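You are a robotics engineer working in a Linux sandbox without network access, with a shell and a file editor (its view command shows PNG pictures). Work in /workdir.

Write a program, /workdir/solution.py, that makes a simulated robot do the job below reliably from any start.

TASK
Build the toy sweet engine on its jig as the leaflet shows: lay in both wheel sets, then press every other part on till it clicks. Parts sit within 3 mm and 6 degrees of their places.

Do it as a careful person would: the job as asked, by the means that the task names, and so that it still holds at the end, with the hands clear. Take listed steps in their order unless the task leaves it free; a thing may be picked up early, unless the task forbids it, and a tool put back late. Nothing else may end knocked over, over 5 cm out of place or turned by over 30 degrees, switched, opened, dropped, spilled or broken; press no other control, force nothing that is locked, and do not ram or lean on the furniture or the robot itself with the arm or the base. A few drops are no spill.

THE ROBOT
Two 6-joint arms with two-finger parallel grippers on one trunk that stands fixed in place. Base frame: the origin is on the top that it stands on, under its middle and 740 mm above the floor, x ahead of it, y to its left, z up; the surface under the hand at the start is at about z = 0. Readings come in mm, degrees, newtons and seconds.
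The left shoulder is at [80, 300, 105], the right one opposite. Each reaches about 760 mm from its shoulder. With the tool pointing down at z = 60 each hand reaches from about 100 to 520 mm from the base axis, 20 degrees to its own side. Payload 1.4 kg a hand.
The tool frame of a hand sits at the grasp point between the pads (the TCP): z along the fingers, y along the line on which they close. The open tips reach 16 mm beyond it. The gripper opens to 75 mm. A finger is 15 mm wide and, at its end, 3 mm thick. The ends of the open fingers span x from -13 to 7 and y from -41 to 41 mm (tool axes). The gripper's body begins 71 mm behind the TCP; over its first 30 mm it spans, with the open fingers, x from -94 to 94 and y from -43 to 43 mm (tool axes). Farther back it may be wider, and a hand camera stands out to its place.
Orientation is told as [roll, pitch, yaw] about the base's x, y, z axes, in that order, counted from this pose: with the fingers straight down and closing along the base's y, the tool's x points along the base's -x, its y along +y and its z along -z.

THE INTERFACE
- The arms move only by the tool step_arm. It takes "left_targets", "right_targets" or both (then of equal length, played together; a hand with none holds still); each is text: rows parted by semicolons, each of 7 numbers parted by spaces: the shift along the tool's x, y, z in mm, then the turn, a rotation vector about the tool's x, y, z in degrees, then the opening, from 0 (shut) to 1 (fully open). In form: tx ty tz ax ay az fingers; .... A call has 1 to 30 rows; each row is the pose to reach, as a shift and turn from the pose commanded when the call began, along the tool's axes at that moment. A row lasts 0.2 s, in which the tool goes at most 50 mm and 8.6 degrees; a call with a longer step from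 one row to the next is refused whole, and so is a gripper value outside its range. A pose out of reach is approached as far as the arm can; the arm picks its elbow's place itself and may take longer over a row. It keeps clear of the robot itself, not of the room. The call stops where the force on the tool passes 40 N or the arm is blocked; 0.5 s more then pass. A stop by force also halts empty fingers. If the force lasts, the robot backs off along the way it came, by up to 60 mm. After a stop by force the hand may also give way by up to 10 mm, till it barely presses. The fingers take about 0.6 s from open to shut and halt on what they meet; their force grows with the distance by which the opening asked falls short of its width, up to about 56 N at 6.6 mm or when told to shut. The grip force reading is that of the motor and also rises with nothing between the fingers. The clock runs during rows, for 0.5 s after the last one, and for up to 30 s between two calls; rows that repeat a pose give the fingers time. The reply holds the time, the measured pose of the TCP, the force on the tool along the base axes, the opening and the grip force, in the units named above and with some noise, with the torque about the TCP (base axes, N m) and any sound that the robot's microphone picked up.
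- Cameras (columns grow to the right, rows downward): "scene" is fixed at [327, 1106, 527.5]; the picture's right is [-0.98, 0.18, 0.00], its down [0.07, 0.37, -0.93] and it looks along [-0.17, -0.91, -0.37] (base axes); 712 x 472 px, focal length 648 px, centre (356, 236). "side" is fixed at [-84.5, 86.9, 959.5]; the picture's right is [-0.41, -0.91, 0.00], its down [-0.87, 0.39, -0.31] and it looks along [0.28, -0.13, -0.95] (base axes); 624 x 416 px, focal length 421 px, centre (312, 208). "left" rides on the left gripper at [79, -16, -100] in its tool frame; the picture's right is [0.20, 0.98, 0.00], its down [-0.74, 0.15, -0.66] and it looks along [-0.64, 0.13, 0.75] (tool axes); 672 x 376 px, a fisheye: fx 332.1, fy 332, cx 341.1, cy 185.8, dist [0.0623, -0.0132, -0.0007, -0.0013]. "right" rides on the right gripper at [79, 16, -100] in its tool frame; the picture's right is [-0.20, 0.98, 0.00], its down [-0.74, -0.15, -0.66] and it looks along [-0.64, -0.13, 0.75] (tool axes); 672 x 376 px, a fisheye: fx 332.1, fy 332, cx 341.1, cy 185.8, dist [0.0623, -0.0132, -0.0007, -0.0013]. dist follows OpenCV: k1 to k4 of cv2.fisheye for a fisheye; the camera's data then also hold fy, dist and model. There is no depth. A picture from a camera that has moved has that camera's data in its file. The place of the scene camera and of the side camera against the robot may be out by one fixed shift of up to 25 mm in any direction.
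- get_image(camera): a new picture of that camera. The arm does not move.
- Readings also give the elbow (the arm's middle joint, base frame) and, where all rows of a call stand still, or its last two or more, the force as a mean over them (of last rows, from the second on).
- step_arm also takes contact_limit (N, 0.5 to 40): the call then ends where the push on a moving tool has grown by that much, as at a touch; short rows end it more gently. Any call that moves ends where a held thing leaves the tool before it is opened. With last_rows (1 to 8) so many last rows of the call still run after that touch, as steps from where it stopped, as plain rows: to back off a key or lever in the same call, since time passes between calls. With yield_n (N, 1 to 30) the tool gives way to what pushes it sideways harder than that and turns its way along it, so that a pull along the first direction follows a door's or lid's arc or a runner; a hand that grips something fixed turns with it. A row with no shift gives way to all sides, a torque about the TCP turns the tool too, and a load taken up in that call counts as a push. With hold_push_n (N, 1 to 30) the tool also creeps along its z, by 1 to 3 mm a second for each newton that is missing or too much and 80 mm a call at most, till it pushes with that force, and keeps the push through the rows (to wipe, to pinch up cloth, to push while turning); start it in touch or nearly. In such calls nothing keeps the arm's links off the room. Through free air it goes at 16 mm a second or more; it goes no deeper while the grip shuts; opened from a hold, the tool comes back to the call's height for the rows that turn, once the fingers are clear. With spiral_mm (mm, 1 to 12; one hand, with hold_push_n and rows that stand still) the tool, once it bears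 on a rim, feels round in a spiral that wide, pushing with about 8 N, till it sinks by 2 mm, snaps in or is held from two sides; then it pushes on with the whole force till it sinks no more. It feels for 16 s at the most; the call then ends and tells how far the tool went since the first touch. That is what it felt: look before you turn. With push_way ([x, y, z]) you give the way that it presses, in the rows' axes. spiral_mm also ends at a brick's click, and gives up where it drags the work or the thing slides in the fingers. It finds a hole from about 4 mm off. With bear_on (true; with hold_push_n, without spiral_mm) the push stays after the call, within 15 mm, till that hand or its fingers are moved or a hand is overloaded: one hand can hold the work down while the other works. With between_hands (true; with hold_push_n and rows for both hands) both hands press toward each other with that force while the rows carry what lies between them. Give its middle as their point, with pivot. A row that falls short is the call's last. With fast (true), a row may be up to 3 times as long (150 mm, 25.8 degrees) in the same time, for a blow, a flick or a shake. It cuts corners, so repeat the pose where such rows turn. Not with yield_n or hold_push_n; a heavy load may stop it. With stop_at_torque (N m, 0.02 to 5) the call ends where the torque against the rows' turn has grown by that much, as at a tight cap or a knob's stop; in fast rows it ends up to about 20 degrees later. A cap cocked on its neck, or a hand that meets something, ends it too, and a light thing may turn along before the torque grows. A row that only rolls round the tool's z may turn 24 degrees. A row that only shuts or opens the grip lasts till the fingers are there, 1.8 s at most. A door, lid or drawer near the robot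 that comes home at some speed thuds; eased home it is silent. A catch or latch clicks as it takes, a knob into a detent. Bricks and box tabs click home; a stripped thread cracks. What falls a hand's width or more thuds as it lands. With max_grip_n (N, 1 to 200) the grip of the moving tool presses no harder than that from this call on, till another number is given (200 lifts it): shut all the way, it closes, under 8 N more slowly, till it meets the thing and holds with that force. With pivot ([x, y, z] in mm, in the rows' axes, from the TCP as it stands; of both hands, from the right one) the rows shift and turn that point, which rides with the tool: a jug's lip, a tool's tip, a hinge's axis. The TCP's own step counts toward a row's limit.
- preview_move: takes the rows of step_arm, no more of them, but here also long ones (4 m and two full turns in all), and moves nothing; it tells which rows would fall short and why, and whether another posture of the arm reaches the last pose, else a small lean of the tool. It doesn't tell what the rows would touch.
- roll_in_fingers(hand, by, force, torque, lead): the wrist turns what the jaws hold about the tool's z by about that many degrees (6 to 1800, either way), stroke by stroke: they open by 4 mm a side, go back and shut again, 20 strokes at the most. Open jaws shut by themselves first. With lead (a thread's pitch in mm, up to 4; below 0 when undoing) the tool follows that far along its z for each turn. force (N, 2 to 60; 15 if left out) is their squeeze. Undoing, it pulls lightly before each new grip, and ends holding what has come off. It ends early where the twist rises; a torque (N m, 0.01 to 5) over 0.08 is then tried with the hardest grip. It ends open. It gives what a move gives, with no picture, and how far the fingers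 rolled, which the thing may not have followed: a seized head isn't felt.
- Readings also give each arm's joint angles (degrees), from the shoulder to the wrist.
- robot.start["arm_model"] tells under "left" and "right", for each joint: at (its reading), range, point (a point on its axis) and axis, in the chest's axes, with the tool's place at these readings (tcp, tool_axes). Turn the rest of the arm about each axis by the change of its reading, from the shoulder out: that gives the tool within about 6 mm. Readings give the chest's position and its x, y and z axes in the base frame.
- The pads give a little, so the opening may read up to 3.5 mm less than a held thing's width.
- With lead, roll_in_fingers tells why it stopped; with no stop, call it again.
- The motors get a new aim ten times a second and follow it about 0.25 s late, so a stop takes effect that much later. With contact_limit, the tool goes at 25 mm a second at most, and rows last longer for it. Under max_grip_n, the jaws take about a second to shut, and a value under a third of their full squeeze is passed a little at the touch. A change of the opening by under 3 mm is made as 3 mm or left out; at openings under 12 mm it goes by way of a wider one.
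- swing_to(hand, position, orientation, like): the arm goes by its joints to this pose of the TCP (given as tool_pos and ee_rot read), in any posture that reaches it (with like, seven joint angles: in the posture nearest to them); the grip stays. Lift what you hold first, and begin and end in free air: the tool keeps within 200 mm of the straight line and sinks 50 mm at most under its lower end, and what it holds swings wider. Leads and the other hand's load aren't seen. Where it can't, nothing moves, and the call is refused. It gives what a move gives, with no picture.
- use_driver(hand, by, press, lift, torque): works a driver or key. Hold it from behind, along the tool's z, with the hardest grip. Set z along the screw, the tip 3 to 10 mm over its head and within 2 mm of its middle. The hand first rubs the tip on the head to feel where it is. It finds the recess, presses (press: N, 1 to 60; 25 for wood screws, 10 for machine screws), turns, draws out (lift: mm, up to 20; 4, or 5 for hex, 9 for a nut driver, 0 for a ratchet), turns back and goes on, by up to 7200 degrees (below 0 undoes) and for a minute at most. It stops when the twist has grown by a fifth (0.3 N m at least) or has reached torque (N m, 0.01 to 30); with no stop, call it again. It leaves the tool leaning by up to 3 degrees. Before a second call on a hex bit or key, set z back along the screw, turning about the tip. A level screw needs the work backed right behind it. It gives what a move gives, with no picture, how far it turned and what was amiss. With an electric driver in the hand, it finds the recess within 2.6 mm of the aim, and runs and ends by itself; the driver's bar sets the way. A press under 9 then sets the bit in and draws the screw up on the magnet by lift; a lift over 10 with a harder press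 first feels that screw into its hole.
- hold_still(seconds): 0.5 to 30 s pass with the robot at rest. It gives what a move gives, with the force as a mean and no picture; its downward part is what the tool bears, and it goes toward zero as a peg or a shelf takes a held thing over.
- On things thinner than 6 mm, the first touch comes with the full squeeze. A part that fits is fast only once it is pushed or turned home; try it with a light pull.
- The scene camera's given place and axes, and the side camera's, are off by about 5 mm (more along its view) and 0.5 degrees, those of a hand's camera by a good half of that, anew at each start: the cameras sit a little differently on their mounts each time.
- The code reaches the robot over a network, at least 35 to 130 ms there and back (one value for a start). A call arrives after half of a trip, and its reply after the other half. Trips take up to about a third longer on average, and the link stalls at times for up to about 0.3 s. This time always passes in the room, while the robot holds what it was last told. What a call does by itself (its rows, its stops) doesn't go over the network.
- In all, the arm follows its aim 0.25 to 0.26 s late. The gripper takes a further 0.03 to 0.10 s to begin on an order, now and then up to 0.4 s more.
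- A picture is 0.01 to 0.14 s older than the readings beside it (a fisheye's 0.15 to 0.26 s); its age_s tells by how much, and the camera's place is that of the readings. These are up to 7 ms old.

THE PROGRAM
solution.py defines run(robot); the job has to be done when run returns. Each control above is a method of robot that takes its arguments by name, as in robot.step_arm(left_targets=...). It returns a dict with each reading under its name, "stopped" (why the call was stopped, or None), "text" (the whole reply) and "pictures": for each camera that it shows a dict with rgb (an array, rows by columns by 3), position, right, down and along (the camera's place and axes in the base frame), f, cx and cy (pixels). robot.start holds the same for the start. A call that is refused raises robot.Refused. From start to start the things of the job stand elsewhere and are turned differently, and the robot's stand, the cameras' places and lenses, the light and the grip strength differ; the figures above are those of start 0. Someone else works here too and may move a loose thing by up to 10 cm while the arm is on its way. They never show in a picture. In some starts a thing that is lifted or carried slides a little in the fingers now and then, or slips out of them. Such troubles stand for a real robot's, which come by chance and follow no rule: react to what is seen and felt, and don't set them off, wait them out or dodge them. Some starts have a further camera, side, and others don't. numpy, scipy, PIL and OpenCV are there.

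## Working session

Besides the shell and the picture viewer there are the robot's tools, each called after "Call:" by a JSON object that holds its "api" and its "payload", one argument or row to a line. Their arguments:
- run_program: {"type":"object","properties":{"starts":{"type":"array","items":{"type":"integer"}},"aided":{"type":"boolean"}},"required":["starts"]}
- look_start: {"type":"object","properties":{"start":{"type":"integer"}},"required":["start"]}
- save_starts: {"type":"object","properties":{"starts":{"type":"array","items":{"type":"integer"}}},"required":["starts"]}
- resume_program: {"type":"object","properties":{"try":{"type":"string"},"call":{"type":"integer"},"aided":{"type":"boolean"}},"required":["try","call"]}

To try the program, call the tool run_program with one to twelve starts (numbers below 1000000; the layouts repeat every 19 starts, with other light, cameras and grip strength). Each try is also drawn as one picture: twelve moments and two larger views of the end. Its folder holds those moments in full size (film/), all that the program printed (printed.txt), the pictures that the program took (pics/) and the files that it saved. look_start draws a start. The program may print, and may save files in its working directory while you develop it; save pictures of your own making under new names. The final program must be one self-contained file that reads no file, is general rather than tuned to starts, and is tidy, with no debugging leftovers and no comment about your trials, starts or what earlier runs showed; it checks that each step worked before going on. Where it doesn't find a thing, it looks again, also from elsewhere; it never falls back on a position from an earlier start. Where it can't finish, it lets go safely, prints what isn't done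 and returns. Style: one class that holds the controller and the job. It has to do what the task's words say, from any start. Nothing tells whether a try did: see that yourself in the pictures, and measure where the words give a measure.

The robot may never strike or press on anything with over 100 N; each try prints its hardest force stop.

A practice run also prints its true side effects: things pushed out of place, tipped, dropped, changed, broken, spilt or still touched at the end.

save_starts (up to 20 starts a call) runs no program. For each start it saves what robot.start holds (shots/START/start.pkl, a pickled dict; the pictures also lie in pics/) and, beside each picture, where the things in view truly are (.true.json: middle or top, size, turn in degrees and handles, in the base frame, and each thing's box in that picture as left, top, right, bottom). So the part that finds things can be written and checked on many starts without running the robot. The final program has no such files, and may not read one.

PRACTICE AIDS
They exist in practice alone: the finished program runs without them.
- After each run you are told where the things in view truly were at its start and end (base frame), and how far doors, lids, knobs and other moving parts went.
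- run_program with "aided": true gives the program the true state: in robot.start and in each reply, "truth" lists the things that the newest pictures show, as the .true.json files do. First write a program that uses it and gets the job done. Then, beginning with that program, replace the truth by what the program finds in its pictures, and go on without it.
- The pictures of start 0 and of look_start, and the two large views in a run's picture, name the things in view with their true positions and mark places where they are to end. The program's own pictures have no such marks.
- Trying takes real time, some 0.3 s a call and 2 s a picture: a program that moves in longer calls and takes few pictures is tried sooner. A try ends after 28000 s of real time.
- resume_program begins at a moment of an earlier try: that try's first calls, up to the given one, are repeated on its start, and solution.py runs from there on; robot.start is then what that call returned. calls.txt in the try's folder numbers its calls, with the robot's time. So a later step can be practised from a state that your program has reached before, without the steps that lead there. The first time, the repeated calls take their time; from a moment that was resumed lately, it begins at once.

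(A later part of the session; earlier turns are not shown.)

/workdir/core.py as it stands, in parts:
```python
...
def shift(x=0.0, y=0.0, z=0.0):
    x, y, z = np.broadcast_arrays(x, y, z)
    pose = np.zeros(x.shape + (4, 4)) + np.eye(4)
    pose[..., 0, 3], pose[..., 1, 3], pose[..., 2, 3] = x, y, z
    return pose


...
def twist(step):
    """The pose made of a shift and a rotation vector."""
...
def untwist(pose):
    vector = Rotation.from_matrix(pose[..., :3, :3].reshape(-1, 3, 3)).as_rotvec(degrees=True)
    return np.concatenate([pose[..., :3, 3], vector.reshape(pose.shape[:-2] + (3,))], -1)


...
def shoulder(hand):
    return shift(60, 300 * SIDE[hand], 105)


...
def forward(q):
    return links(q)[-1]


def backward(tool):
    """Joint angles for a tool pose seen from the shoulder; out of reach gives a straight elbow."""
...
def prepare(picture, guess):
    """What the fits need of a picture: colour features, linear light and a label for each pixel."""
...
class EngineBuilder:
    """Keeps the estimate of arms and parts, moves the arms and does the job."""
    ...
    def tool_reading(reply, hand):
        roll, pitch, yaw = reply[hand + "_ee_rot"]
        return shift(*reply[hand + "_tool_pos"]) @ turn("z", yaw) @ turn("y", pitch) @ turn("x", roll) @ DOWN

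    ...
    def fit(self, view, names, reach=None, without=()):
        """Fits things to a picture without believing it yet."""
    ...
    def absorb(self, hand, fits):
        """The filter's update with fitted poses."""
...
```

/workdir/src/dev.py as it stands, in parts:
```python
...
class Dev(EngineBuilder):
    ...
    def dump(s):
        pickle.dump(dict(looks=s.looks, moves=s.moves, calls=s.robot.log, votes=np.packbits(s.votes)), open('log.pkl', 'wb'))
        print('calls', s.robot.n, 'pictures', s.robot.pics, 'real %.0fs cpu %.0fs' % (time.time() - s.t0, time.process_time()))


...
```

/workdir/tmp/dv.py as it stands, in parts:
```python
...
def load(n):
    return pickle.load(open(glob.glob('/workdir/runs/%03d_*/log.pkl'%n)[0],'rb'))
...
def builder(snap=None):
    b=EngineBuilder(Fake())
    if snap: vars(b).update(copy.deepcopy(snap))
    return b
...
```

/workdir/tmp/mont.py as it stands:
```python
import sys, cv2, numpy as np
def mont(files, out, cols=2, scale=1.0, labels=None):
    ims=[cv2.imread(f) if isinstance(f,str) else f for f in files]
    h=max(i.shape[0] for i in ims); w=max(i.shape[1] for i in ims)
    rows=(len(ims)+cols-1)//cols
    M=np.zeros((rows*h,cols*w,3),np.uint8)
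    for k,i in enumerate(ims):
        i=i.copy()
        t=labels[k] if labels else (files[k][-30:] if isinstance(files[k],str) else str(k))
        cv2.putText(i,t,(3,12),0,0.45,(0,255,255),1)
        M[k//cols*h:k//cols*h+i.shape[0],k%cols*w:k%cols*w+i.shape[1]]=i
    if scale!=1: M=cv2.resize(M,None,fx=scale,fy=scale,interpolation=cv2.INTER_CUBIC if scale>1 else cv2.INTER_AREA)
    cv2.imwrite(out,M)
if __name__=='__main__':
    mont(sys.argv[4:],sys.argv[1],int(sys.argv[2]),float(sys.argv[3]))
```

```bash
cd /workdir && cat > tmp/hist.py <<'E'
from dv import *
def jac(q):
    T=forward(q); lv=shift(*T[:3,3]); J=np.array([untwist(inv(lv)@forward(q+d)@inv(T)@lv) for d in 1e-3*np.eye(6)]).T/1e-3
    J[:3]*=57.296/1000; return J
def history(parts,h):
    calls=[]
    for n,hi in parts: calls+=[c for c in load(n)['calls'] if c[0]<=hi and c[1]=='step_arm' and h+'_targets' in c[2]]
    N=np.array([c[0] for c in calls]); R=[twist(np.array([[float(x) for x in row.split()[:6]] for row in c[2][h+'_targets'].split(';')])) for c in calls]
    Q=np.array([backward(inv(shoulder(h))@EngineBuilder.tool_reading(c[3],h)) for c in calls]); W=np.array([np.r_[c[3][h+'_force'],c[3][h+'_ft_torque']] for c in calls])
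    return N,R,Q,W,calls
E
cat > tmp/t12.py <<'E'
from hist import *
h='left'; S=pickle.load(open('shots/9/start.pkl','rb'))
N,R,Q,W,calls=history([(9,75),(10,127),(11,202),(12,360)],h)
C=EngineBuilder.tool_reading(S,h); K=np.array([80,80,80,10,10,10])
for n,r,q,w in zip(N,R,Q,W):
    C=C@r[-1]; d=backward(inv(shoulder(h))@C)-q; J=jac(q)
    pw=-np.linalg.solve(J.T,K*np.radians(d)); A=-inv(J.T)[:3,:3]*K[:3]*np.pi/180
    if n<135 or n%6==0: print(n,len(r),d,'F',w[:3],'pred',pw[:3].round(1),'dq',np.linalg.solve(A,w[:3]-pw[:3]))
E
python3 tmp/t12.py
```

```text
2 14 [ 0.34  0.42 -1.57  1.15 -0.78  0.31] F [ 0.  -1.1 -4.8] pred [ -1.6  -4.6 -16.7] dq [-0.23 -0.35  1.15]
6 17 [-0.33  0.72  0.76  0.21  1.5  -0.98] F [1.4 0.3 2.9] pred [1.9 1.9 4.1] dq [ 0.23 -0.42 -0.27]
9 6 [ 0.61 -1.21  0.97  0.58 -0.34 -0.68] F [ 2.3 -2.9  2. ] pred [ 7.3 -6.9  8.6] dq [-0.27  0.68 -0.76]
12 6 [ 0.75 -0.88  1.05 -1.33 -0.01 -0.68] F [ 1.1 -1.2  0.8] pred [ 7.8 -3.4 10. ] dq [-0.38  0.51 -1.15]
15 6 [-0.09 -0.41  0.7  -0.93  0.26  0.11] F [3.4 0.2 4.4] pred [4.  2.9 6.3] dq [ 0.34  0.07 -0.25]
18 7 [ 0.19 -0.49 -0.67  0.96  1.29 -0.93] F [ 2.8  0.6 -0.1] pred [ 0.8 -0.8 -4.7] dq [0.15 0.01 0.64]
21 6 [-0.04  0.31  0.58  0.38  0.16 -0.11] F [1.6 0.3 2.4] pred [-0.2  0.9  3.3] dq [ 0.29 -0.1  -0.16]
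24 8 [-0.01 -0.73 -0.4  -0.66 -0.35 -0.93] F [0.  2.4 2. ] pred [-2.1  1.6 -1.1] dq [0.36 0.34 0.51]
26 25 [-0.17 -0.53 -1.    0.76 -0.97  1.68] F [-0.9  1.5 -3.6] pred [ 0.3  0.5 -7.5] dq [-0.15  0.33  0.57]
27 6 [-0.66 -0.46 -1.26  0.69 -0.94  0.79] F [-0.6  3.4 -3.8] pred [ -2.8   6.2 -10.2] dq [0.33 0.08 0.74]
52 24 [-0.2   1.23  0.31 -0.65  0.59 -0.51] F [ 0.5 -0.3  3. ] pred [-2.1  4.   2.4] dq [ 0.22 -0.69  0.16]
55 25 [-0.45 -1.48  0.5  -0.42 -0.76  1.97] F [ 4.  -5.8  1.4] pred [ 6.6 -9.4  2.1] dq [ 0.09  0.58 -0.19]
56 7 [-0.47 -1.44  0.72 -0.48 -0.71  0.57] F [ 5.3 -7.1  2.3] pred [  7.5 -10.4   3.4] dq [ 0.09  0.42 -0.25]
59 17 [ 0.3   1.36 -1.47  0.95 -0.66 -0.78] F [-4.1  5.7 -2.8] pred [-11.4  16.   -8.5] dq [-0.12 -0.74  1.06]
62 23 [ 0.35  0.07 -1.23  1.19 -0.78 -0.76] F [ 1.1 -1.7 -4. ] pred [ -0.5  -2.9 -12.4] dq [-0.03 -0.19  0.83]
77 25 [-0.64  0.21  1.63 -1.37 -0.92  0.37] F [ 1.1 -0.1  3.4] pred [ 7.4 -3.1  8.1] dq [ 0.44  0.08 -1.17]
79 12 [-0.65  0.69  0.83 -0.61 -1.12 -0.77] F [ 1.  -0.3  2.7] pred [3.6 2.3 5.2] dq [ 0.64 -0.41 -0.4 ]
80 3 [-0.24 -0.35  0.05  0.01 -0.23  0.04] F [ 0.3 -0.6 -0.3] pred [ 2.4 -0.6 -0.8] dq [ 0.27  0.23 -0.04]
81 2 [-0.24 -0.36  0.03  0.05 -0.22 -0.06] F [ 1.4 -0.7  0.7] pred [ 2.4 -0.5 -0.9] dq [0.15 0.32 0.21]
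83 7 [-0.33 -0.54 -1.86  1.36 -0.21 -0.07] F [ 1.2  1.6 -5.1] pred [-2.9  6.3 -9.6] dq [ 0.01 -0.07  1.14]
86 10 [-0.29  0.77  0.97 -0.94  0.68 -0.7 ] F [ 1.8 -1.1  3.3] pred [ 3.1 -2.4  5.3] dq [ 0.11 -0.28 -0.43]
88 5 [ 0.47  1.42  0.64 -0.77  0.86  0.83] F [-0.5 -0.6  2.6] pred [-3.   0.8  4.8] dq [-0.38 -0.89 -0.27]
89 3 [ 0.19  0.09 -0.18  0.01  0.01  0.06] F [-1.8  1.6 -0.6] pred [-1.6  1.2 -0.5] dq [-0.01  0.04 -0.03]
90 3 [ 0.02  0.15 -0.2  -0.02  0.    0.11] F [-1.8  1.9 -0.2] pred [-1.3  1.9 -0.5] dq [0.11 0.11 0.04]
91 3 [ 0.06  0.16 -0.21  0.02 -0.06 -0.05] F [-0.8  1.3 -0.3] pred [-1.4  2.  -0.5] dq [-0.05 -0.05  0.08]
92 3 [ 0.08  0.23 -0.29  0.05  0.   -0.02] F [-0.9  2.2 -0.3] pred [-2.   2.8 -0.8] dq [-0.17 -0.02  0.13]
93 3 [-0.17 -0.04 -0.31  0.1  -0.06 -0.01] F [-0.6 -1.  -0.9] pred [-0.6  2.2 -1.2] dq [ 0.44 -0.25  0.19]
94 3 [ 0.02 -0.23 -0.2   0.04 -0.04 -0.  ] F [ 1.8 -3.1  1.5] pred [-0.3  0.3 -1.1] dq [-0.01  0.19  0.64]
96 3 [ 0.18 -0.12 -0.33  0.17 -0.01 -0.06] F [ 0.3 -0.2  0.6] pred [-1.5  1.3 -1.5] dq [-0.21  0.25  0.47]
97 3 [ 0.23 -0.15 -0.25  0.1  -0.02  0.01] F [-0.5 -2.4  0.2] pred [-1.4  0.5 -1.2] dq [ 0.2  -0.    0.38]
98 3 [ 0.04 -0.13 -0.31  0.14 -0.01 -0.1 ] F [-0.6 -0.9 -0.3] pred [-1.   1.4 -1.4] dq [0.23 0.02 0.29]
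99 3 [ 0.09 -0.11 -0.33  0.13 -0.02  0.01] F [-2.3  4.6 -1.1] pred [-1.3  1.5 -1.4] dq [-0.2   0.46 -0.1 ]
100 3 [-0.12 -0.15 -0.26  0.11 -0.01 -0.08] F [ 0.2  0.4 -0.6] pred [-0.2  1.3 -1.2] dq [0.03 0.04 0.16]
101 3 [-0.14 -0.13 -0.32  0.15 -0.02 -0.04] F [-1.5  3.3 -1.1] pred [-0.5  1.8 -1.4] dq [ 0.03  0.3  -0.03]
102 12 [-0.43  1.31  0.66 -0.61  0.28  0.43] F [ 1.1 -0.3  1.9] pred [0.5 2.  4.8] dq [ 0.17 -1.   -0.36]
104 2 [-0.48  1.01  0.58 -0.59  0.23  0.41] F [1.4 0.7 1.8] pred [1.1 1.4 4. ] dq [ 0.02 -0.64 -0.33]
105 7 [-0.52 -1.54 -1.1   0.84  0.22  0.22] F [ 1.1  0.1 -3.7] pred [ 1.4  1.4 -6.7] dq [0.24 0.62 0.56]
108 11 [ 0.6   1.    0.61 -1.26  0.67  0.76] F [-1.1 -1.8  2.5] pred [-3.7 -2.   5. ] dq [-0.3  -0.72 -0.33]
110 12 [ 0.3   1.32  0.56 -0.94  0.74  0.42] F [-0.6 -1.1  3.6] pred [-4.   0.3  5.8] dq [-0.12 -0.8  -0.08]
111 3 [ 0.08  0.32 -0.26 -0.09  0.17 -0.05] F [-1.1  1.1 -0.3] pred [-2.8  1.3 -0.1] dq [-0.14 -0.22  0.09]
112 2 [ 0.1   0.33 -0.27 -0.08  0.17 -0.13] F [-0.8  0.  -0.7] pred [-2.9  1.3 -0.1] dq [-0.01 -0.39  0.1 ]
114 7 [ 0.17 -1.04 -1.05  0.63  0.24 -0.04] F [ 0.3  0.3 -3.5] pred [-0.7 -0.6 -6.5] dq [-0.24  0.48  0.53]
117 13 [ 0.12  0.58  1.48 -1.73  0.62 -0.43] F [ 0.9 -1.4  3.5] pred [  5.6 -11.3   9. ] dq [-0.11 -0.01 -1.06]
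119 8 [ 0.53  1.47  0.89 -0.95 -0.91  0.57] F [-0.2  0.1  2.7] pred [-1.5 -1.3  5.6] dq [-0.57 -0.77 -0.53]
120 3 [ 0.26  0.15  0.12  0.24 -0.23  0.08] F [ 1.5 -3.5  1.2] pred [-0.7 -0.6  0.5] dq [-0.17 -0.25  0.21]
121 3 [ 0.33 -0.05  0.07  0.54 -0.12  0.31] F [ 2.5 -3.4  1.2] pred [-0.7 -1.3 -0.1] dq [-0.56 -0.06  0.3 ]
122 3 [ 0.32 -0.39  0.14  0.29 -0.16  0.17] F [ 3.7 -6.6  1.7] pred [ 0.7 -3.7  0.1] dq [-0.4  -0.04  0.37]
123 3 [ 0.2  -0.63  0.17  0.05 -0.12  0.04] F [ 3.3 -7.3  1.5] pred [ 2.  -5.1  0.2] dq [-0.05  0.05  0.28]
124 3 [ 0.33 -0.87  0.24  0.03 -0.18  0.17] F [ 3.2 -5.6 -0.2] pred [ 2.6 -7.3  0.4] dq [-0.41 -0.02 -0.14]
126 3 [ 0.2  -0.72  0.02  0.34 -0.16  0.2 ] F [-0.9 -2.1  0. ] pred [ 1.4 -4.2 -0.6] dq [0.32 0.58 0.05]
127 3 [ 0.26 -0.8   0.17  0.24 -0.12  0.18] F [ 1.7 -5.8  0.9] pred [ 2.2 -6.1  0. ] dq [0.1  0.33 0.15]
128 3 [ 0.31  0.89  0.03  0.41 -0.19  0.13] F [-0.8  0.   1.3] pred [-3.5  4.2  0.5] dq [-0.12 -0.41  0.24]
129 3 [ 0.3   1.05 -0.    0.34 -0.15  0.12] F [-1.5  2.3  0.7] pred [-4.   5.3  0.6] dq [-0.24 -0.45  0.11]
130 3 [ 0.3   1.01 -0.01  0.28 -0.12  0.12] F [-2.9  2.8  0.5] pred [-3.9  5.1  0.6] dq [ 0.06 -0.34  0.05]
131 3 [ 0.32  1.08 -0.06  0.38 -0.15  0.14] F [-0.9  1.8  1.5] pred [-4.4  6.   0.3] dq [-0.35 -0.34  0.33]
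132 3 [ 0.32  1.04 -0.06  0.38 -0.15  0.14] F [-0.9  1.1  1.7] pred [-4.3  5.7  0.3] dq [-0.25 -0.31  0.38]
134 1 [ 0.21 -0.64  0.04  0.25 -0.09  0.11] F [-1.6  0.3 -1.4] pred [ 1.3 -4.  -0.4] dq [ 0.17  0.39 -0.28]
144 3 [-0.01 -0.22  0.07 -0.05 -0.43 -0.23] F [ 5.  -4.6  0.2] pred [ 1.9 -1.6  0.2] dq [ 0.01 -0.48  0.07]
150 7 [-0.37 -1.35 -1.16  0.9  -0.41 -0.02] F [-1.8  1.8 -3.5] pred [-3.8  5.1 -7.1] dq [0.35 0.67 0.64]
156 3 [ 0.18  0.12  0.05 -0.17  0.08 -0.06] F [ 0.5 -0.4 -0.5] pred [-0.6 -0.6  0.6] dq [-0.15 -0.31 -0.11]
162 10 [ 0.21 -1.1  -1.26  0.67 -0.03 -0.08] F [ 0.3 -0.3 -4.6] pred [-2.1  0.1 -7.2] dq [-0.18  0.19  0.55]
168 8 [-0.31  1.06  0.84 -1.   -0.14  0.58] F [1.1 1.5 2.2] pred [0.6 0.9 5.6] dq [-0.16 -0.79 -0.55]
174 3 [-0.06  0.02 -0.18  0.11 -0.26  0.19] F [-2.4  0.7 -0.8] pred [-1.2  0.5 -0.6] dq [ 0.02  0.1  -0.11]
180 25 [-0.53  1.16 -1.25 -0.64  0.85  1.58] F [-4.   6.8 -4.1] pred [-9.1 13.5 -7.9] dq [ 0.04 -0.71  0.56]
186 3 [-0.14 -0.05 -0.04  0.1   0.06 -0.24] F [-0.7 -0.1 -0.3] pred [ 0.5  0.3 -0.3] dq [ 0.34  0.03 -0.01]
192 3 [-0.08 -0.3  -0.13  0.17  0.06  0.09] F [-0.5 -0.7 -1.5] pred [ 0.5 -0.4 -1. ] dq [ 0.28 -0.1  -0.11]
204 3 [-0.07 -0.22 -0.12  0.17  0.17  0.28] F [-0.2 -0.8 -0.6] pred [ 0.2 -0.1 -0.8] dq [0.19 0.01 0.06]
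210 3 [-0.   -0.19 -0.17  0.18  0.32  0.03] F [ 0.1  0.4 -0.8] pred [-0.2  0.2 -1. ] dq [-0.09  0.06  0.04]
216 7 [-0.05 -1.65 -1.12  0.54  0.29  0.13] F [ 0.7 -0.8 -4. ] pred [ 0.2 -0.1 -6.7] dq [-0.02  0.57  0.51]
222 3 [ 0.06 -0.26 -0.32  0.09  0.4  -0.12] F [-0.1  1.4 -1.4] pred [-0.7  0.8 -1.7] dq [-0.22  0.09  0.04]
228 8 [-0.02  1.91  0.72 -1.38  0.42 -0.04] F [-1.1  1.7  4.7] pred [-2.2  3.6  6. ] dq [ 0.04 -0.62 -0.14]
246 3 [ 0.33 -0.76  0.38 -0.44  0.83  0.11] F [-0.1 -1.1 -0.4] pred [ 2.6 -6.6  1.1] dq [-0.17  0.48 -0.48]
252 3 [ 0.37 -0.33  0.17 -0.15  0.86  0.17] F [-0.6  0.8 -1.1] pred [ 0.4 -3.4  0.5] dq [-0.37  0.18 -0.42]
258 7 [ 0.39 -1.73 -1.21  0.83  0.79  0.16] F [ 0.1 -0.7 -3.9] pred [-1.5 -0.6 -7.4] dq [-0.34  0.75  0.65]
264 3 [ 0.43 -0.61 -0.07 -0.09  0.87  0.24] F [ 0.4 -1.2 -1.1] pred [ 0.  -3.2 -0.9] dq [-0.38  0.15 -0.09]
270 8 [ 0.37  1.97  0.98 -1.46  0.75  0.06] F [-1.8  1.3  5.6] pred [-2.5  1.4  7.1] dq [-0.15 -0.45 -0.25]
288 3 [ 0.03 -0.29 -0.27  0.18  0.77  0.24] F [-0.2 -0.1 -1.2] pred [-0.5  0.3 -1.5] dq [-0.    0.01  0.08]
294 3 [ 0.11 -0.46 -0.26 -0.08  0.82 -0.1 ] F [ 0.2  1.1 -1.7] pred [-0.1 -0.6 -1.5] dq [-0.31  0.12 -0.08]
300 7 [ 0.12 -1.63 -1.38  1.04  0.68 -0.11] F [ 0.1 -0.1 -4.6] pred [-1.6  1.8 -8.1] dq [-0.12  0.55  0.69]
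306 3 [ 0.15 -0.48 -0.2  -0.21  0.94  0.03] F [ 0.1 -0.6 -0.2] pred [ 0.1 -1.2 -1.2] dq [-0.1   0.33  0.16]
312 8 [ 0.2   1.77  0.93 -1.79  0.79  0.18] F [-2.4  2.2  5.3] pred [-1.7  1.1  6.9] dq [ 0.01 -0.24 -0.34]
324 3 [ 0.01  0.13 -0.54 -0.04  0.8   0.29] F [-1.3  0.4 -0.7] pred [-2.8  3.9 -2.1] dq [ 0.18 -0.17  0.37]
330 3 [-0.22  0.13 -0.52 -0.05 -0.08  0.16] F [-0.3  2.2 -1.6] pred [-1.9  4.3 -2. ] dq [-0.06 -0.26  0.16]
336 4 [-0.09 -1.04 -0.76  0.43 -0.08  0.14] F [ 0.6  1.4 -4. ] pred [-0.   0.5 -4.5] dq [-0.27  0.18  0.08]
342 3 [-0.2  -0.34  0.09  0.43 -0.16  0.  ] F [ 1.7 -2.3  0.7] pred [ 1.9 -1.6 -0.2] dq [0.15 0.17 0.18]
348 8 [-0.09  2.02  1.31 -1.19 -0.11 -0.15] F [ 1.3 -1.2  6.9] pred [0.1 0.7 8.4] dq [-0.   -0.67 -0.17]
```

```bash
cd /workdir && cat >> tmp/dv.py <<'E'
def plot(series,xl,yl,title='',W=520,H=380):
    im=np.full((H,W,3),255,np.uint8); f=lambda x,y:(int((x-xl[0])/(xl[1]-xl[0])*W),int(H-(y-yl[0])/(yl[1]-yl[0])*H))
    for x in np.arange(np.ceil(xl[0]/xl[2])*xl[2],xl[1],xl[2]): cv2.line(im,f(x,yl[0]),f(x,yl[1]),(220,)*3); cv2.putText(im,'%g'%round(x,3),(f(x,0)[0],H-3),0,.35,(0,0,0))
    for y in np.arange(np.ceil(yl[0]/yl[2])*yl[2],yl[1],yl[2]): cv2.line(im,f(xl[0],y),f(xl[1],y),(220,)*3); cv2.putText(im,'%g'%round(y,3),(2,f(0,y)[1]),0,.35,(0,0,0))
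    for (X,Y),c in zip(series,[(200,0,0),(0,0,220),(0,150,0),(0,150,200),(150,0,150),(0,0,0)]):
        for x,y in zip(X,Y): cv2.circle(im,f(x,y),2,c,-1)
    cv2.putText(im,title,(40,14),0,.5,(0,0,0)); cv2.rectangle(im,(0,0),(W-1,H-1),(0,0,0)); return im
E
cat > tmp/t13.py <<'E'
from hist import *
h='left'; S=pickle.load(open('shots/9/start.pkl','rb'))
N,R,Q,W,calls=history([(9,75),(10,127),(11,202),(12,360)],h)
C=EngineBuilder.tool_reading(S,h); A=[];D=[];G=[];M=[]
for i,(n,r,q) in enumerate(zip(N,R,Q)):
    aims=backward(inv(shoulder(h))@C@r); C=C@r[-1]
    if len(r)==3 and np.allclose(r[0],r[1]): A.append(aims[0]-Q[i-1]); D.append(q-Q[i-1])
    elif len(r)>3 and np.allclose(r[-1],r[-2]): G.append(aims[-1]-q); M.append(aims[-1]-aims[-4])
A,D,G,M=map(np.array,(A,D,G,M))
mont([plot([(A[:,j],D[:,j]),(np.clip(M[:,j],-2.4,2.4),G[:,j])],(-2.5,2.5,.5),(-2,2,.5),'J%d blue: move vs pulse; red: rest lag vs last motion'%(j+1)) for j in range(6)],'tmp/a.png',3)
E
python3 tmp/t13.py
```

```text
(no output)
```

View /workdir/tmp/a.png

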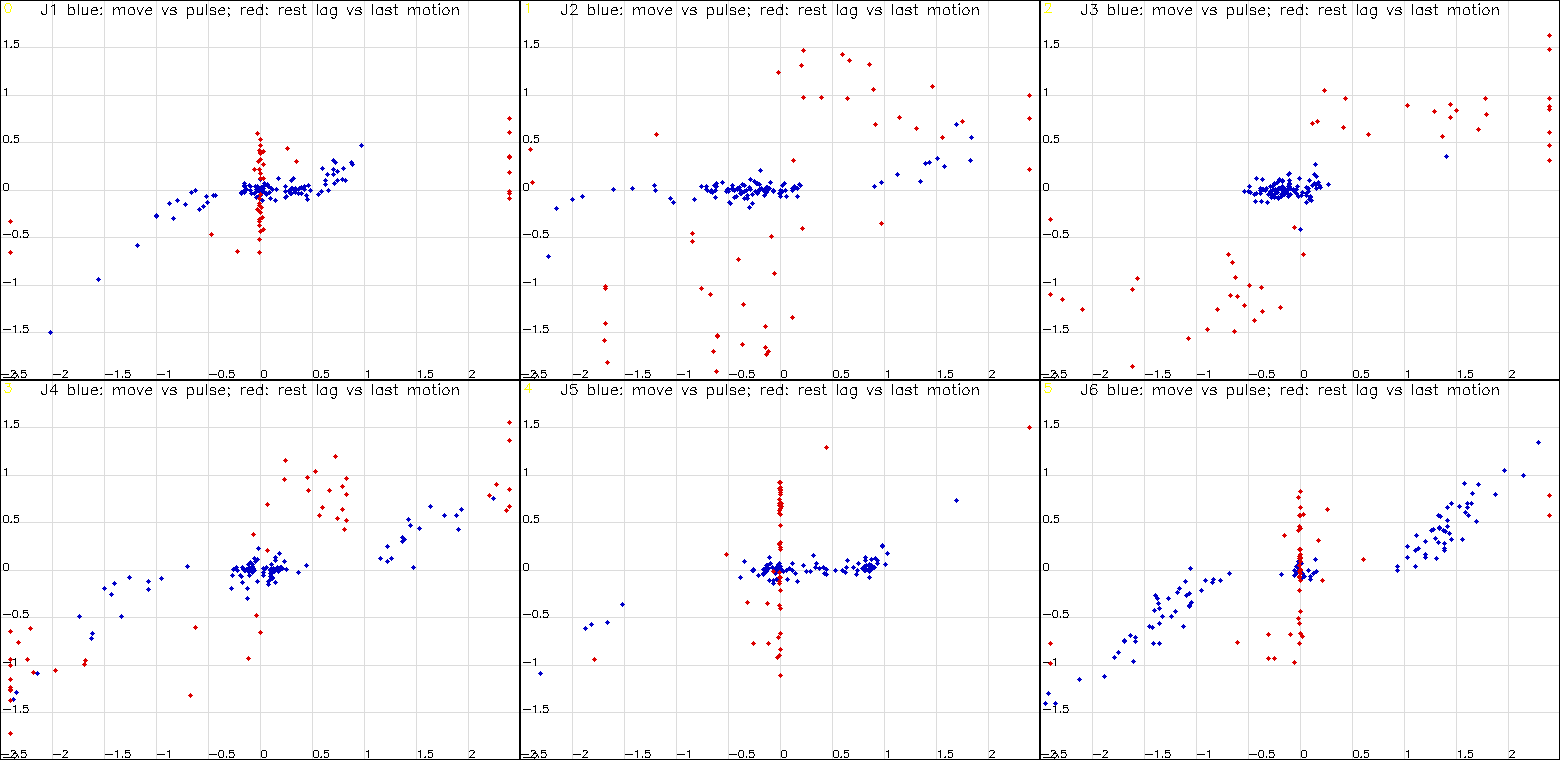

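```bash
cd /workdir && ls -la runs/012_start9/log.pkl && cat > tmp/t14.py <<'E'
from hist import *
h='left'; S=pickle.load(open('shots/9/start.pkl','rb'))
N,R,Q,W,calls=history([(9,75),(10,127),(11,202),(12,360)],h)
C=EngineBuilder.tool_reading(S,h); AIM=[]
for r in R: C=C@r[-1]; AIM.append(backward(inv(shoulder(h))@C))
looks=[L for L in load(11)['looks'] if 181<=L['n']<=202]+[L for L in load(12)['looks'] if L['n']<=360]
b0=looks[-1]['after']; out=[]
for L in looks:
    b=builder(b0); a=builder(L['after']); b.arms=a.arms; b.arms[h].lag=np.zeros(6); b.state[18:24]=0
    b.state[b.block['deck']]=a.state[a.block['deck']]
    b.covariance[:]=0; b.covariance[18:24,18:24]=np.diag(np.square([.5,.5,.5,1,1,1])); b.covariance+=1e-8*np.eye(len(b.state))
    V=prepare(L['picture'],a.arms[h].table); V.hand=h
    for _ in range(2): f=b.fit(V,['jig','cab','bunker','roof'],6)
    b.absorb(h,f); i=np.searchsorted(N,L['n'])-1
    out.append((L['n'],i,b.arms[h].q,b.state[18:24].copy(),b.covariance[18:24,18:24].copy()))
pickle.dump((N,Q,np.array(AIM),W,out),open('tmp/play.pkl','wb'))
pq=out[0][2]
for n,i,q,w,c in out: print(n,'dq',q-pq,'delta',w,'aim-q',AIM[i]-q); pq=q
print(np.sqrt(np.diag(c)))
E
python3 tmp/t14.py
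```

```text
-rw-r--r-- 1 agent agent 70498655 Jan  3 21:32 runs/012_start9/log.pkl
182 dq [0. 0. 0. 0. 0. 0.] delta [ 0.12 -0.07  0.01  0.61 -0.2  -0.14] aim-q [-0.44  0.95  0.98 -1.21  0.76  0.58]
184 dq [ 0.03  0.88  2.   -3.72  0.54 -1.01] delta [ 0.11 -0.1   0.02  0.18 -0.16  0.02] aim-q [-0.27  0.92  1.1  -1.13  0.81 -0.68]
187 dq [ 0.11  0.34  0.01  0.87 -0.15  0.41] delta [-0.02  0.02  0.03 -0.08 -0.03 -0.1 ] aim-q [-0.23 -0.03  0.02  0.05 -0.05 -0.26]
190 dq [ 0.04 -0.01 -0.01 -0.03 -0.    0.14] delta [-0.07  0.03  0.02 -0.03 -0.03 -0.11] aim-q [-0.2   0.01  0.02  0.05 -0.    0.09]
193 dq [-0.02  0.03 -0.01 -0.03  0.05  0.21] delta [-0.06 -0.01  0.04 -0.01 -0.1  -0.12] aim-q [-0.15 -0.34 -0.03  0.12 -0.03  0.05]
196 dq [-0.14  0.02 -0.06  0.04 -0.03 -0.63] delta [ 0.07  0.01  0.06 -0.05 -0.07 -0.1 ] aim-q [-0.02 -0.13 -0.07  0.03  0.03  0.04]
198 dq [-0.   -0.04  0.05 -0.   -0.    0.63] delta [ 0.07  0.03  0.03 -0.07 -0.07 -0.09] aim-q [-0.01 -0.11 -0.2   0.14  0.13  0.1 ]
199 dq [ 0.  0. -0.  0. -0. -0.] delta [ 0.05  0.04  0.01 -0.06 -0.09 -0.11] aim-q [-0.01 -0.11 -0.2   0.14  0.13  0.11]
200 dq [0. 0. 0. 0. 0. 0.] delta [ 0.06  0.04  0.01 -0.05 -0.08 -0.1 ] aim-q [-0.01 -0.11 -0.2   0.14  0.13  0.11]
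201 dq [0. 0. 0. 0. 0. 0.] delta [ 0.06  0.04  0.02 -0.06 -0.09 -0.1 ] aim-q [-0.01 -0.11 -0.2   0.14  0.13  0.11]
202 dq [0. 0. 0. 0. 0. 0.] delta [ 0.06  0.03  0.03 -0.06 -0.09 -0.11] aim-q [-0.01 -0.11 -0.2   0.14  0.13  0.11]
203 dq [-0.04 -0.12  0.2  -0.12  0.11  0.  ] delta [ 0.08  0.03  0.   -0.05 -0.07 -0.07] aim-q [ 0.03  0.01 -0.4   0.26  0.02  0.11]
206 dq [ 0.    0.01  0.02 -0.01 -0.02  0.33] delta [ 0.08  0.02 -0.01 -0.05 -0.05 -0.13] aim-q [ 0.02 -0.12 -0.23  0.18  0.16  0.32]
209 dq [-0.    0.    0.01 -0.05 -0.01 -0.02] delta [ 0.08  0.02 -0.02  0.   -0.05 -0.06] aim-q [-0.01 -0.18 -0.17  0.18  0.2   0.12]
212 dq [-0.02 -0.   -0.01  0.03 -0.    0.05] delta [ 0.08  0.04 -0.03 -0.01 -0.08 -0.09] aim-q [ 0.03 -0.2  -0.15  0.16  0.24  0.24]
215 dq [ 0.14  1.23  0.09 -0.5   0.07  0.05] delta [-0.04 -0.06 -0.05  0.1  -0.16 -0.12] aim-q [-0.13  1.61  1.   -1.02  0.17  0.18]
217 dq [-0.06 -0.27 -1.67  2.73 -0.06 -0.01] delta [ 0.05  0.19  0.12 -0.23 -0.05 -0.03] aim-q [-0.04 -1.52 -1.21  0.66  0.24  0.2 ]
220 dq [ 0.08 -0.03 -0.01 -1.2   0.05 -1.1 ] delta [-0.06  0.01  0.05  0.02 -0.15 -0.12] aim-q [-0.06 -0.31 -0.18 -0.14  0.3   0.1 ]
223 dq [-0.05  0.05 -0.07  0.33 -0.03  0.22] delta [-0.   -0.    0.09 -0.01 -0.09 -0.05] aim-q [ 0.07 -0.33 -0.18  0.01  0.36 -0.06]
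226 dq [-0.05 -0.09  0.09  0.03  0.02  0.11] delta [ 0.04  0.05  0.05 -0.09 -0.11 -0.08] aim-q [ 0.03 -0.2  -0.33 -0.    0.35  0.01]
229 dq [ 0.02  0.83  0.12 -0.25  0.02 -0.01] delta [ 0.02 -0.09 -0.06  0.17 -0.12 -0.07] aim-q [-0.02  1.92  0.77 -1.41  0.33  0.01]
231 dq [ 0.14 -0.18 -1.14  1.4  -0.01  0.06] delta [-0.11  0.1   0.06 -0.19 -0.11 -0.12] aim-q [-0.12 -1.51 -1.22  0.93  0.34 -0.03]
234 dq [0.11 0.04 0.06 0.12 0.06 0.01] delta [-0.19  0.04  0.03 -0.12 -0.13 -0.06] aim-q [ 0.24 -0.34 -0.36  0.12  0.44  0.07]
237 dq [ 0.13  0.02 -0.03 -0.09 -0.02  0.36] delta [-0.25  0.07 -0.    0.02 -0.16 -0.11] aim-q [ 0.22 -0.37 -0.34  0.16  0.49  0.17]
240 dq [ 0.   -0.01  0.04 -0.04 -0.   -0.05] delta [-0.26  0.05 -0.01  0.04 -0.18 -0.14] aim-q [ 0.29 -0.36 -0.39  0.2   0.56  0.18]
243 dq [-0.05  1.27  0.07 -0.45  0.03  0.  ] delta [-0.19 -0.07 -0.05  0.15 -0.14 -0.09] aim-q [ 0.3   1.34  0.78 -1.01  0.52  0.16]
245 dq [ 0.06 -0.16 -1.91  2.4   0.02  0.04] delta [-0.26  0.13  0.06 -0.26 -0.2  -0.14] aim-q [ 0.3  -1.72 -0.9   0.55  0.51  0.15]
248 dq [-0.03 -2.17  3.09 -3.02 -0.03 -0.47] delta [-0.21  0.02  0.07 -0.03 -0.13 -0.07] aim-q [ 0.29 -0.59  0.22 -0.07  0.65  0.22]
251 dq [ 0.01  0.13  0.04 -0.    0.01  0.67] delta [-0.25  0.    0.   -0.   -0.17 -0.13] aim-q [ 0.28 -0.23  0.13 -0.12  0.7   0.05]
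254 dq [-0.01 -0.04 -0.    0.07 -0.01 -0.27] delta [-0.24  0.02  0.03 -0.09 -0.16 -0.12] aim-q [ 0.28 -0.26  0.13 -0.19  0.72  0.15]
257 dq [-0.    1.22  0.31 -0.81  0.09  0.04] delta [-0.22 -0.05 -0.03  0.1  -0.12 -0.12] aim-q [ 0.23  1.51  1.05 -1.04  0.62  0.09]
259 dq [-0.01 -0.18 -1.28  2.05 -0.02 -0.03] delta [-0.2   0.11  0.09 -0.28 -0.09 -0.08] aim-q [ 0.32 -1.72 -1.14  0.78  0.66  0.16]
262 dq [ 0.04  0.    0.05 -0.66  0.13 -1.22] delta [-0.23  0.02  0.06 -0.03 -0.1  -0.07] aim-q [ 0.32 -0.61 -0.02 -0.15  0.78  0.17]
265 dq [-0.06 -0.04  0.02  0.02  0.04  0.46] delta [-0.18  0.07  0.02 -0.03 -0.13 -0.07] aim-q [ 0.42 -0.53 -0.11 -0.09  0.8   0.22]
268 dq [ 0.06  0.05 -0.06  0.01  0.08  0.31] delta [-0.25  0.06  0.03 -0.01 -0.12 -0.11] aim-q [ 0.36 -0.63 -0.01 -0.1   0.8   0.06]
271 dq [-0.05  0.44  0.13 -0.2   0.09 -0.07] delta [-0.19 -0.09 -0.06  0.14 -0.14 -0.04] aim-q [ 0.36  1.97  1.07 -1.55  0.71  0.12]
273 dq [ 0.04 -0.2  -1.11  1.48 -0.03  0.01] delta [-0.23  0.13  0.05 -0.27 -0.13 -0.05] aim-q [ 0.41 -1.85 -0.94  0.67  0.75  0.14]
276 dq [ 0.01  0.06  0.05 -0.24  0.28  1.34] delta [-0.23  0.06  0.01 -0.03 -0.14 -0.06] aim-q [ 0.37 -0.69 -0.09 -0.3   0.69 -0.06]
279 dq [ 0.31 -0.03 -0.   -0.2   0.11 -1.05] delta [-0.06  0.07  0.06 -0.07 -0.14 -0.11] aim-q [-0.07 -0.62 -0.13 -0.06  0.7  -0.11]
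282 dq [-0.09  0.01  0.02 -0.02  0.02  0.37] delta [ 0.03  0.08  0.   -0.02 -0.18 -0.14] aim-q [-0.25 -0.64 -0.19 -0.05  0.73 -0.06]
285 dq [-0.07  0.86  0.28 -0.43  0.21 -0.08] delta [ 0.11 -0.08 -0.14  0.28 -0.2  -0.05] aim-q [-0.22  1.47  0.74 -1.27  0.52  0.01]
287 dq [-0.   -0.24 -1.21  1.43 -0.04 -0.03] delta [ 0.11  0.08  0.1  -0.23 -0.12 -0.03] aim-q [-0.14 -1.91 -1.01  0.84  0.57  0.07]
290 dq [0.2  0.04 0.07 0.14 0.2  0.27] delta [-0.09  0.05  0.   -0.01 -0.16 -0.06] aim-q [ 0.15 -0.5  -0.06 -0.02  0.7   0.08]
293 dq [ 0.25 -0.04  0.02 -0.11 -0.01  0.39] delta [-0.18  0.07  0.03 -0.06 -0.12 -0.06] aim-q [ 0.11 -0.4  -0.19 -0.16  0.79 -0.1 ]
296 dq [-0.05  0.01  0.01 -0.03  0.08  0.12] delta [-0.12  0.05  0.03 -0.04 -0.1   0.02] aim-q [ 0.11 -0.42 -0.24 -0.08  0.72 -0.04]
299 dq [ 0.04  1.17  0.08 -0.37  0.08  0.04] delta [-0.19 -0.05 -0.07  0.14 -0.18 -0.05] aim-q [ 0.02  1.43  0.9  -1.35  0.64 -0.1 ]
301 dq [ 0.01 -0.29 -1.2   1.48 -0.01  0.02] delta [-0.18  0.14  0.09 -0.28 -0.15 -0.04] aim-q [ 0.09 -1.63 -1.33  1.01  0.65 -0.08]
304 dq [-0.05 -3.11  4.11 -3.79  0.02 -0.36] delta [-0.15  0.05  0.03  0.01 -0.16 -0.1 ] aim-q [ 0.09 -0.48 -0.12 -0.3   0.79  0.15]
307 dq [-0.03 -0.02  0.02  0.   -0.    0.42] delta [-0.09  0.04  0.05 -0.04 -0.1  -0.04] aim-q [ 0.13 -0.46 -0.16 -0.27  0.83  0.03]
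310 dq [ 0.13  0.08 -0.08  0.05  0.05 -0.94] delta [-0.25 -0.    0.07 -0.04 -0.14 -0.11] aim-q [ 0.21 -0.56 -0.09 -0.31  0.83  0.19]
313 dq [-0.04  0.79  0.07 -0.13  0.11 -0.01] delta [-0.19 -0.1   0.    0.1  -0.14 -0.06] aim-q [ 0.19  1.77  1.02 -1.82  0.71  0.18]
315 dq [ 0.06 -0.49 -1.29  1.37 -0.02  0.01] delta [-0.22  0.19  0.08 -0.21 -0.1  -0.05] aim-q [ 0.22 -1.43 -0.88  0.63  0.74  0.21]
318 dq [-0.16  0.54  0.15 -0.22  0.28 -0.41] delta [-0.1   0.06 -0.03  0.03 -0.16 -0.07] aim-q [-0.01  0.24 -0.22 -0.16  0.75  0.1 ]
321 dq [-0.17  0.8   0.   -0.09  0.11 -0.02] delta [ 0.07 -0.11 -0.04  0.13 -0.15 -0.03] aim-q [ 0.1   2.42  0.99 -1.72  0.63  0.11]
323 dq [ 0.06 -0.18 -0.75  1.29 -0.06  0.05] delta [-0.01  0.1   0.05 -0.32 -0.13 -0.12] aim-q [ 0.12 -1.04 -1.4   0.77  0.7   0.09]
326 dq [-0.03  0.08  0.03 -1.04  0.2   1.25] delta [ 0.05 -0.01  0.07 -0.02 -0.09 -0.01] aim-q [ 0.06  0.1  -0.27 -0.24  0.68  0.24]
329 dq [-0.1  -0.04  0.07 -0.14 -0.4  -0.97] delta [ 0.12  0.04 -0.   -0.04  0.05 -0.07] aim-q [-0.41  0.16 -0.43 -0.24 -0.4  -0.1 ]
332 dq [ 0.03 -0.02  0.   -0.03  0.04 -0.05] delta [ 0.09  0.05  0.01 -0.03  0.01 -0.06] aim-q [-0.12  0.13 -0.44 -0.17 -0.16  0.17]
335 dq [-0.02  1.01 -0.55  0.42 -0.02 -0.01] delta [ 0.1  -0.1  -0.01  0.13  0.02 -0.05] aim-q [-0.1   2.16  1.29 -2.22 -0.14  0.17]
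337 dq [ 0.01 -0.2  -1.8   1.76 -0.01 -0.01] delta [ 0.1   0.09  0.03 -0.16  0.01 -0.03] aim-q [-0.12 -1.07 -0.7   0.38 -0.13  0.18]
340 dq [-0.03 -2.33  4.21 -4.12 -0.65  1.31] delta [ 0.15  0.04  0.05 -0.07  0.1   0.01] aim-q [-0.13 -0.33  0.28 -0.07 -0.23 -0.03]
343 dq [ 0.05  0.04  0.    1.16  0.04 -0.4 ] delta [ 0.06  0.02  0.01 -0.06  0.03 -0.04] aim-q [-0.23 -0.4   0.25  0.32 -0.25  0.02]
346 dq [ 0.    0.05 -0.07  0.04  0.04  0.31] delta [ 0.07 -0.01  0.06 -0.08 -0.   -0.06] aim-q [-0.21 -0.42  0.24  0.27 -0.23 -0.21]
349 dq [-0.08  0.71  0.15 -0.19 -0.   -0.04] delta [ 0.16 -0.1  -0.03  0.07  0.03 -0.  ] aim-q [-0.12  1.97  1.38 -1.25 -0.22 -0.17]
351 dq [ 0.05 -0.14 -1.41  2.24 -0.02  0.03] delta [ 0.1   0.06  0.09 -0.33  0.03 -0.04] aim-q [-0.18 -1.62 -0.6   0.42 -0.2  -0.2 ]
354 dq [ 0.29  0.25  0.02 -1.85  0.01 -0.56] delta [-0.21  0.01  0.07 -0.01 -0.02 -0.11] aim-q [ 0.08 -0.22  0.25 -0.36 -0.12  0.06]
357 dq [ 0.24 -0.    0.05 -0.04  0.02 -0.09] delta [-0.18 -0.01  0.07 -0.02  0.01 -0.03] aim-q [ 0.08 -0.24  0.14 -0.35 -0.1   0.04]
360 dq [ 0.01 -0.    0.01 -0.   -0.   -0.12] delta [-0.21 -0.    0.05  0.   -0.01 -0.01] aim-q [ 0.08 -0.19  0.05 -0.29 -0.06 -0.17]
[0.09 0.15 0.2  0.19 0.15 0.16]
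```

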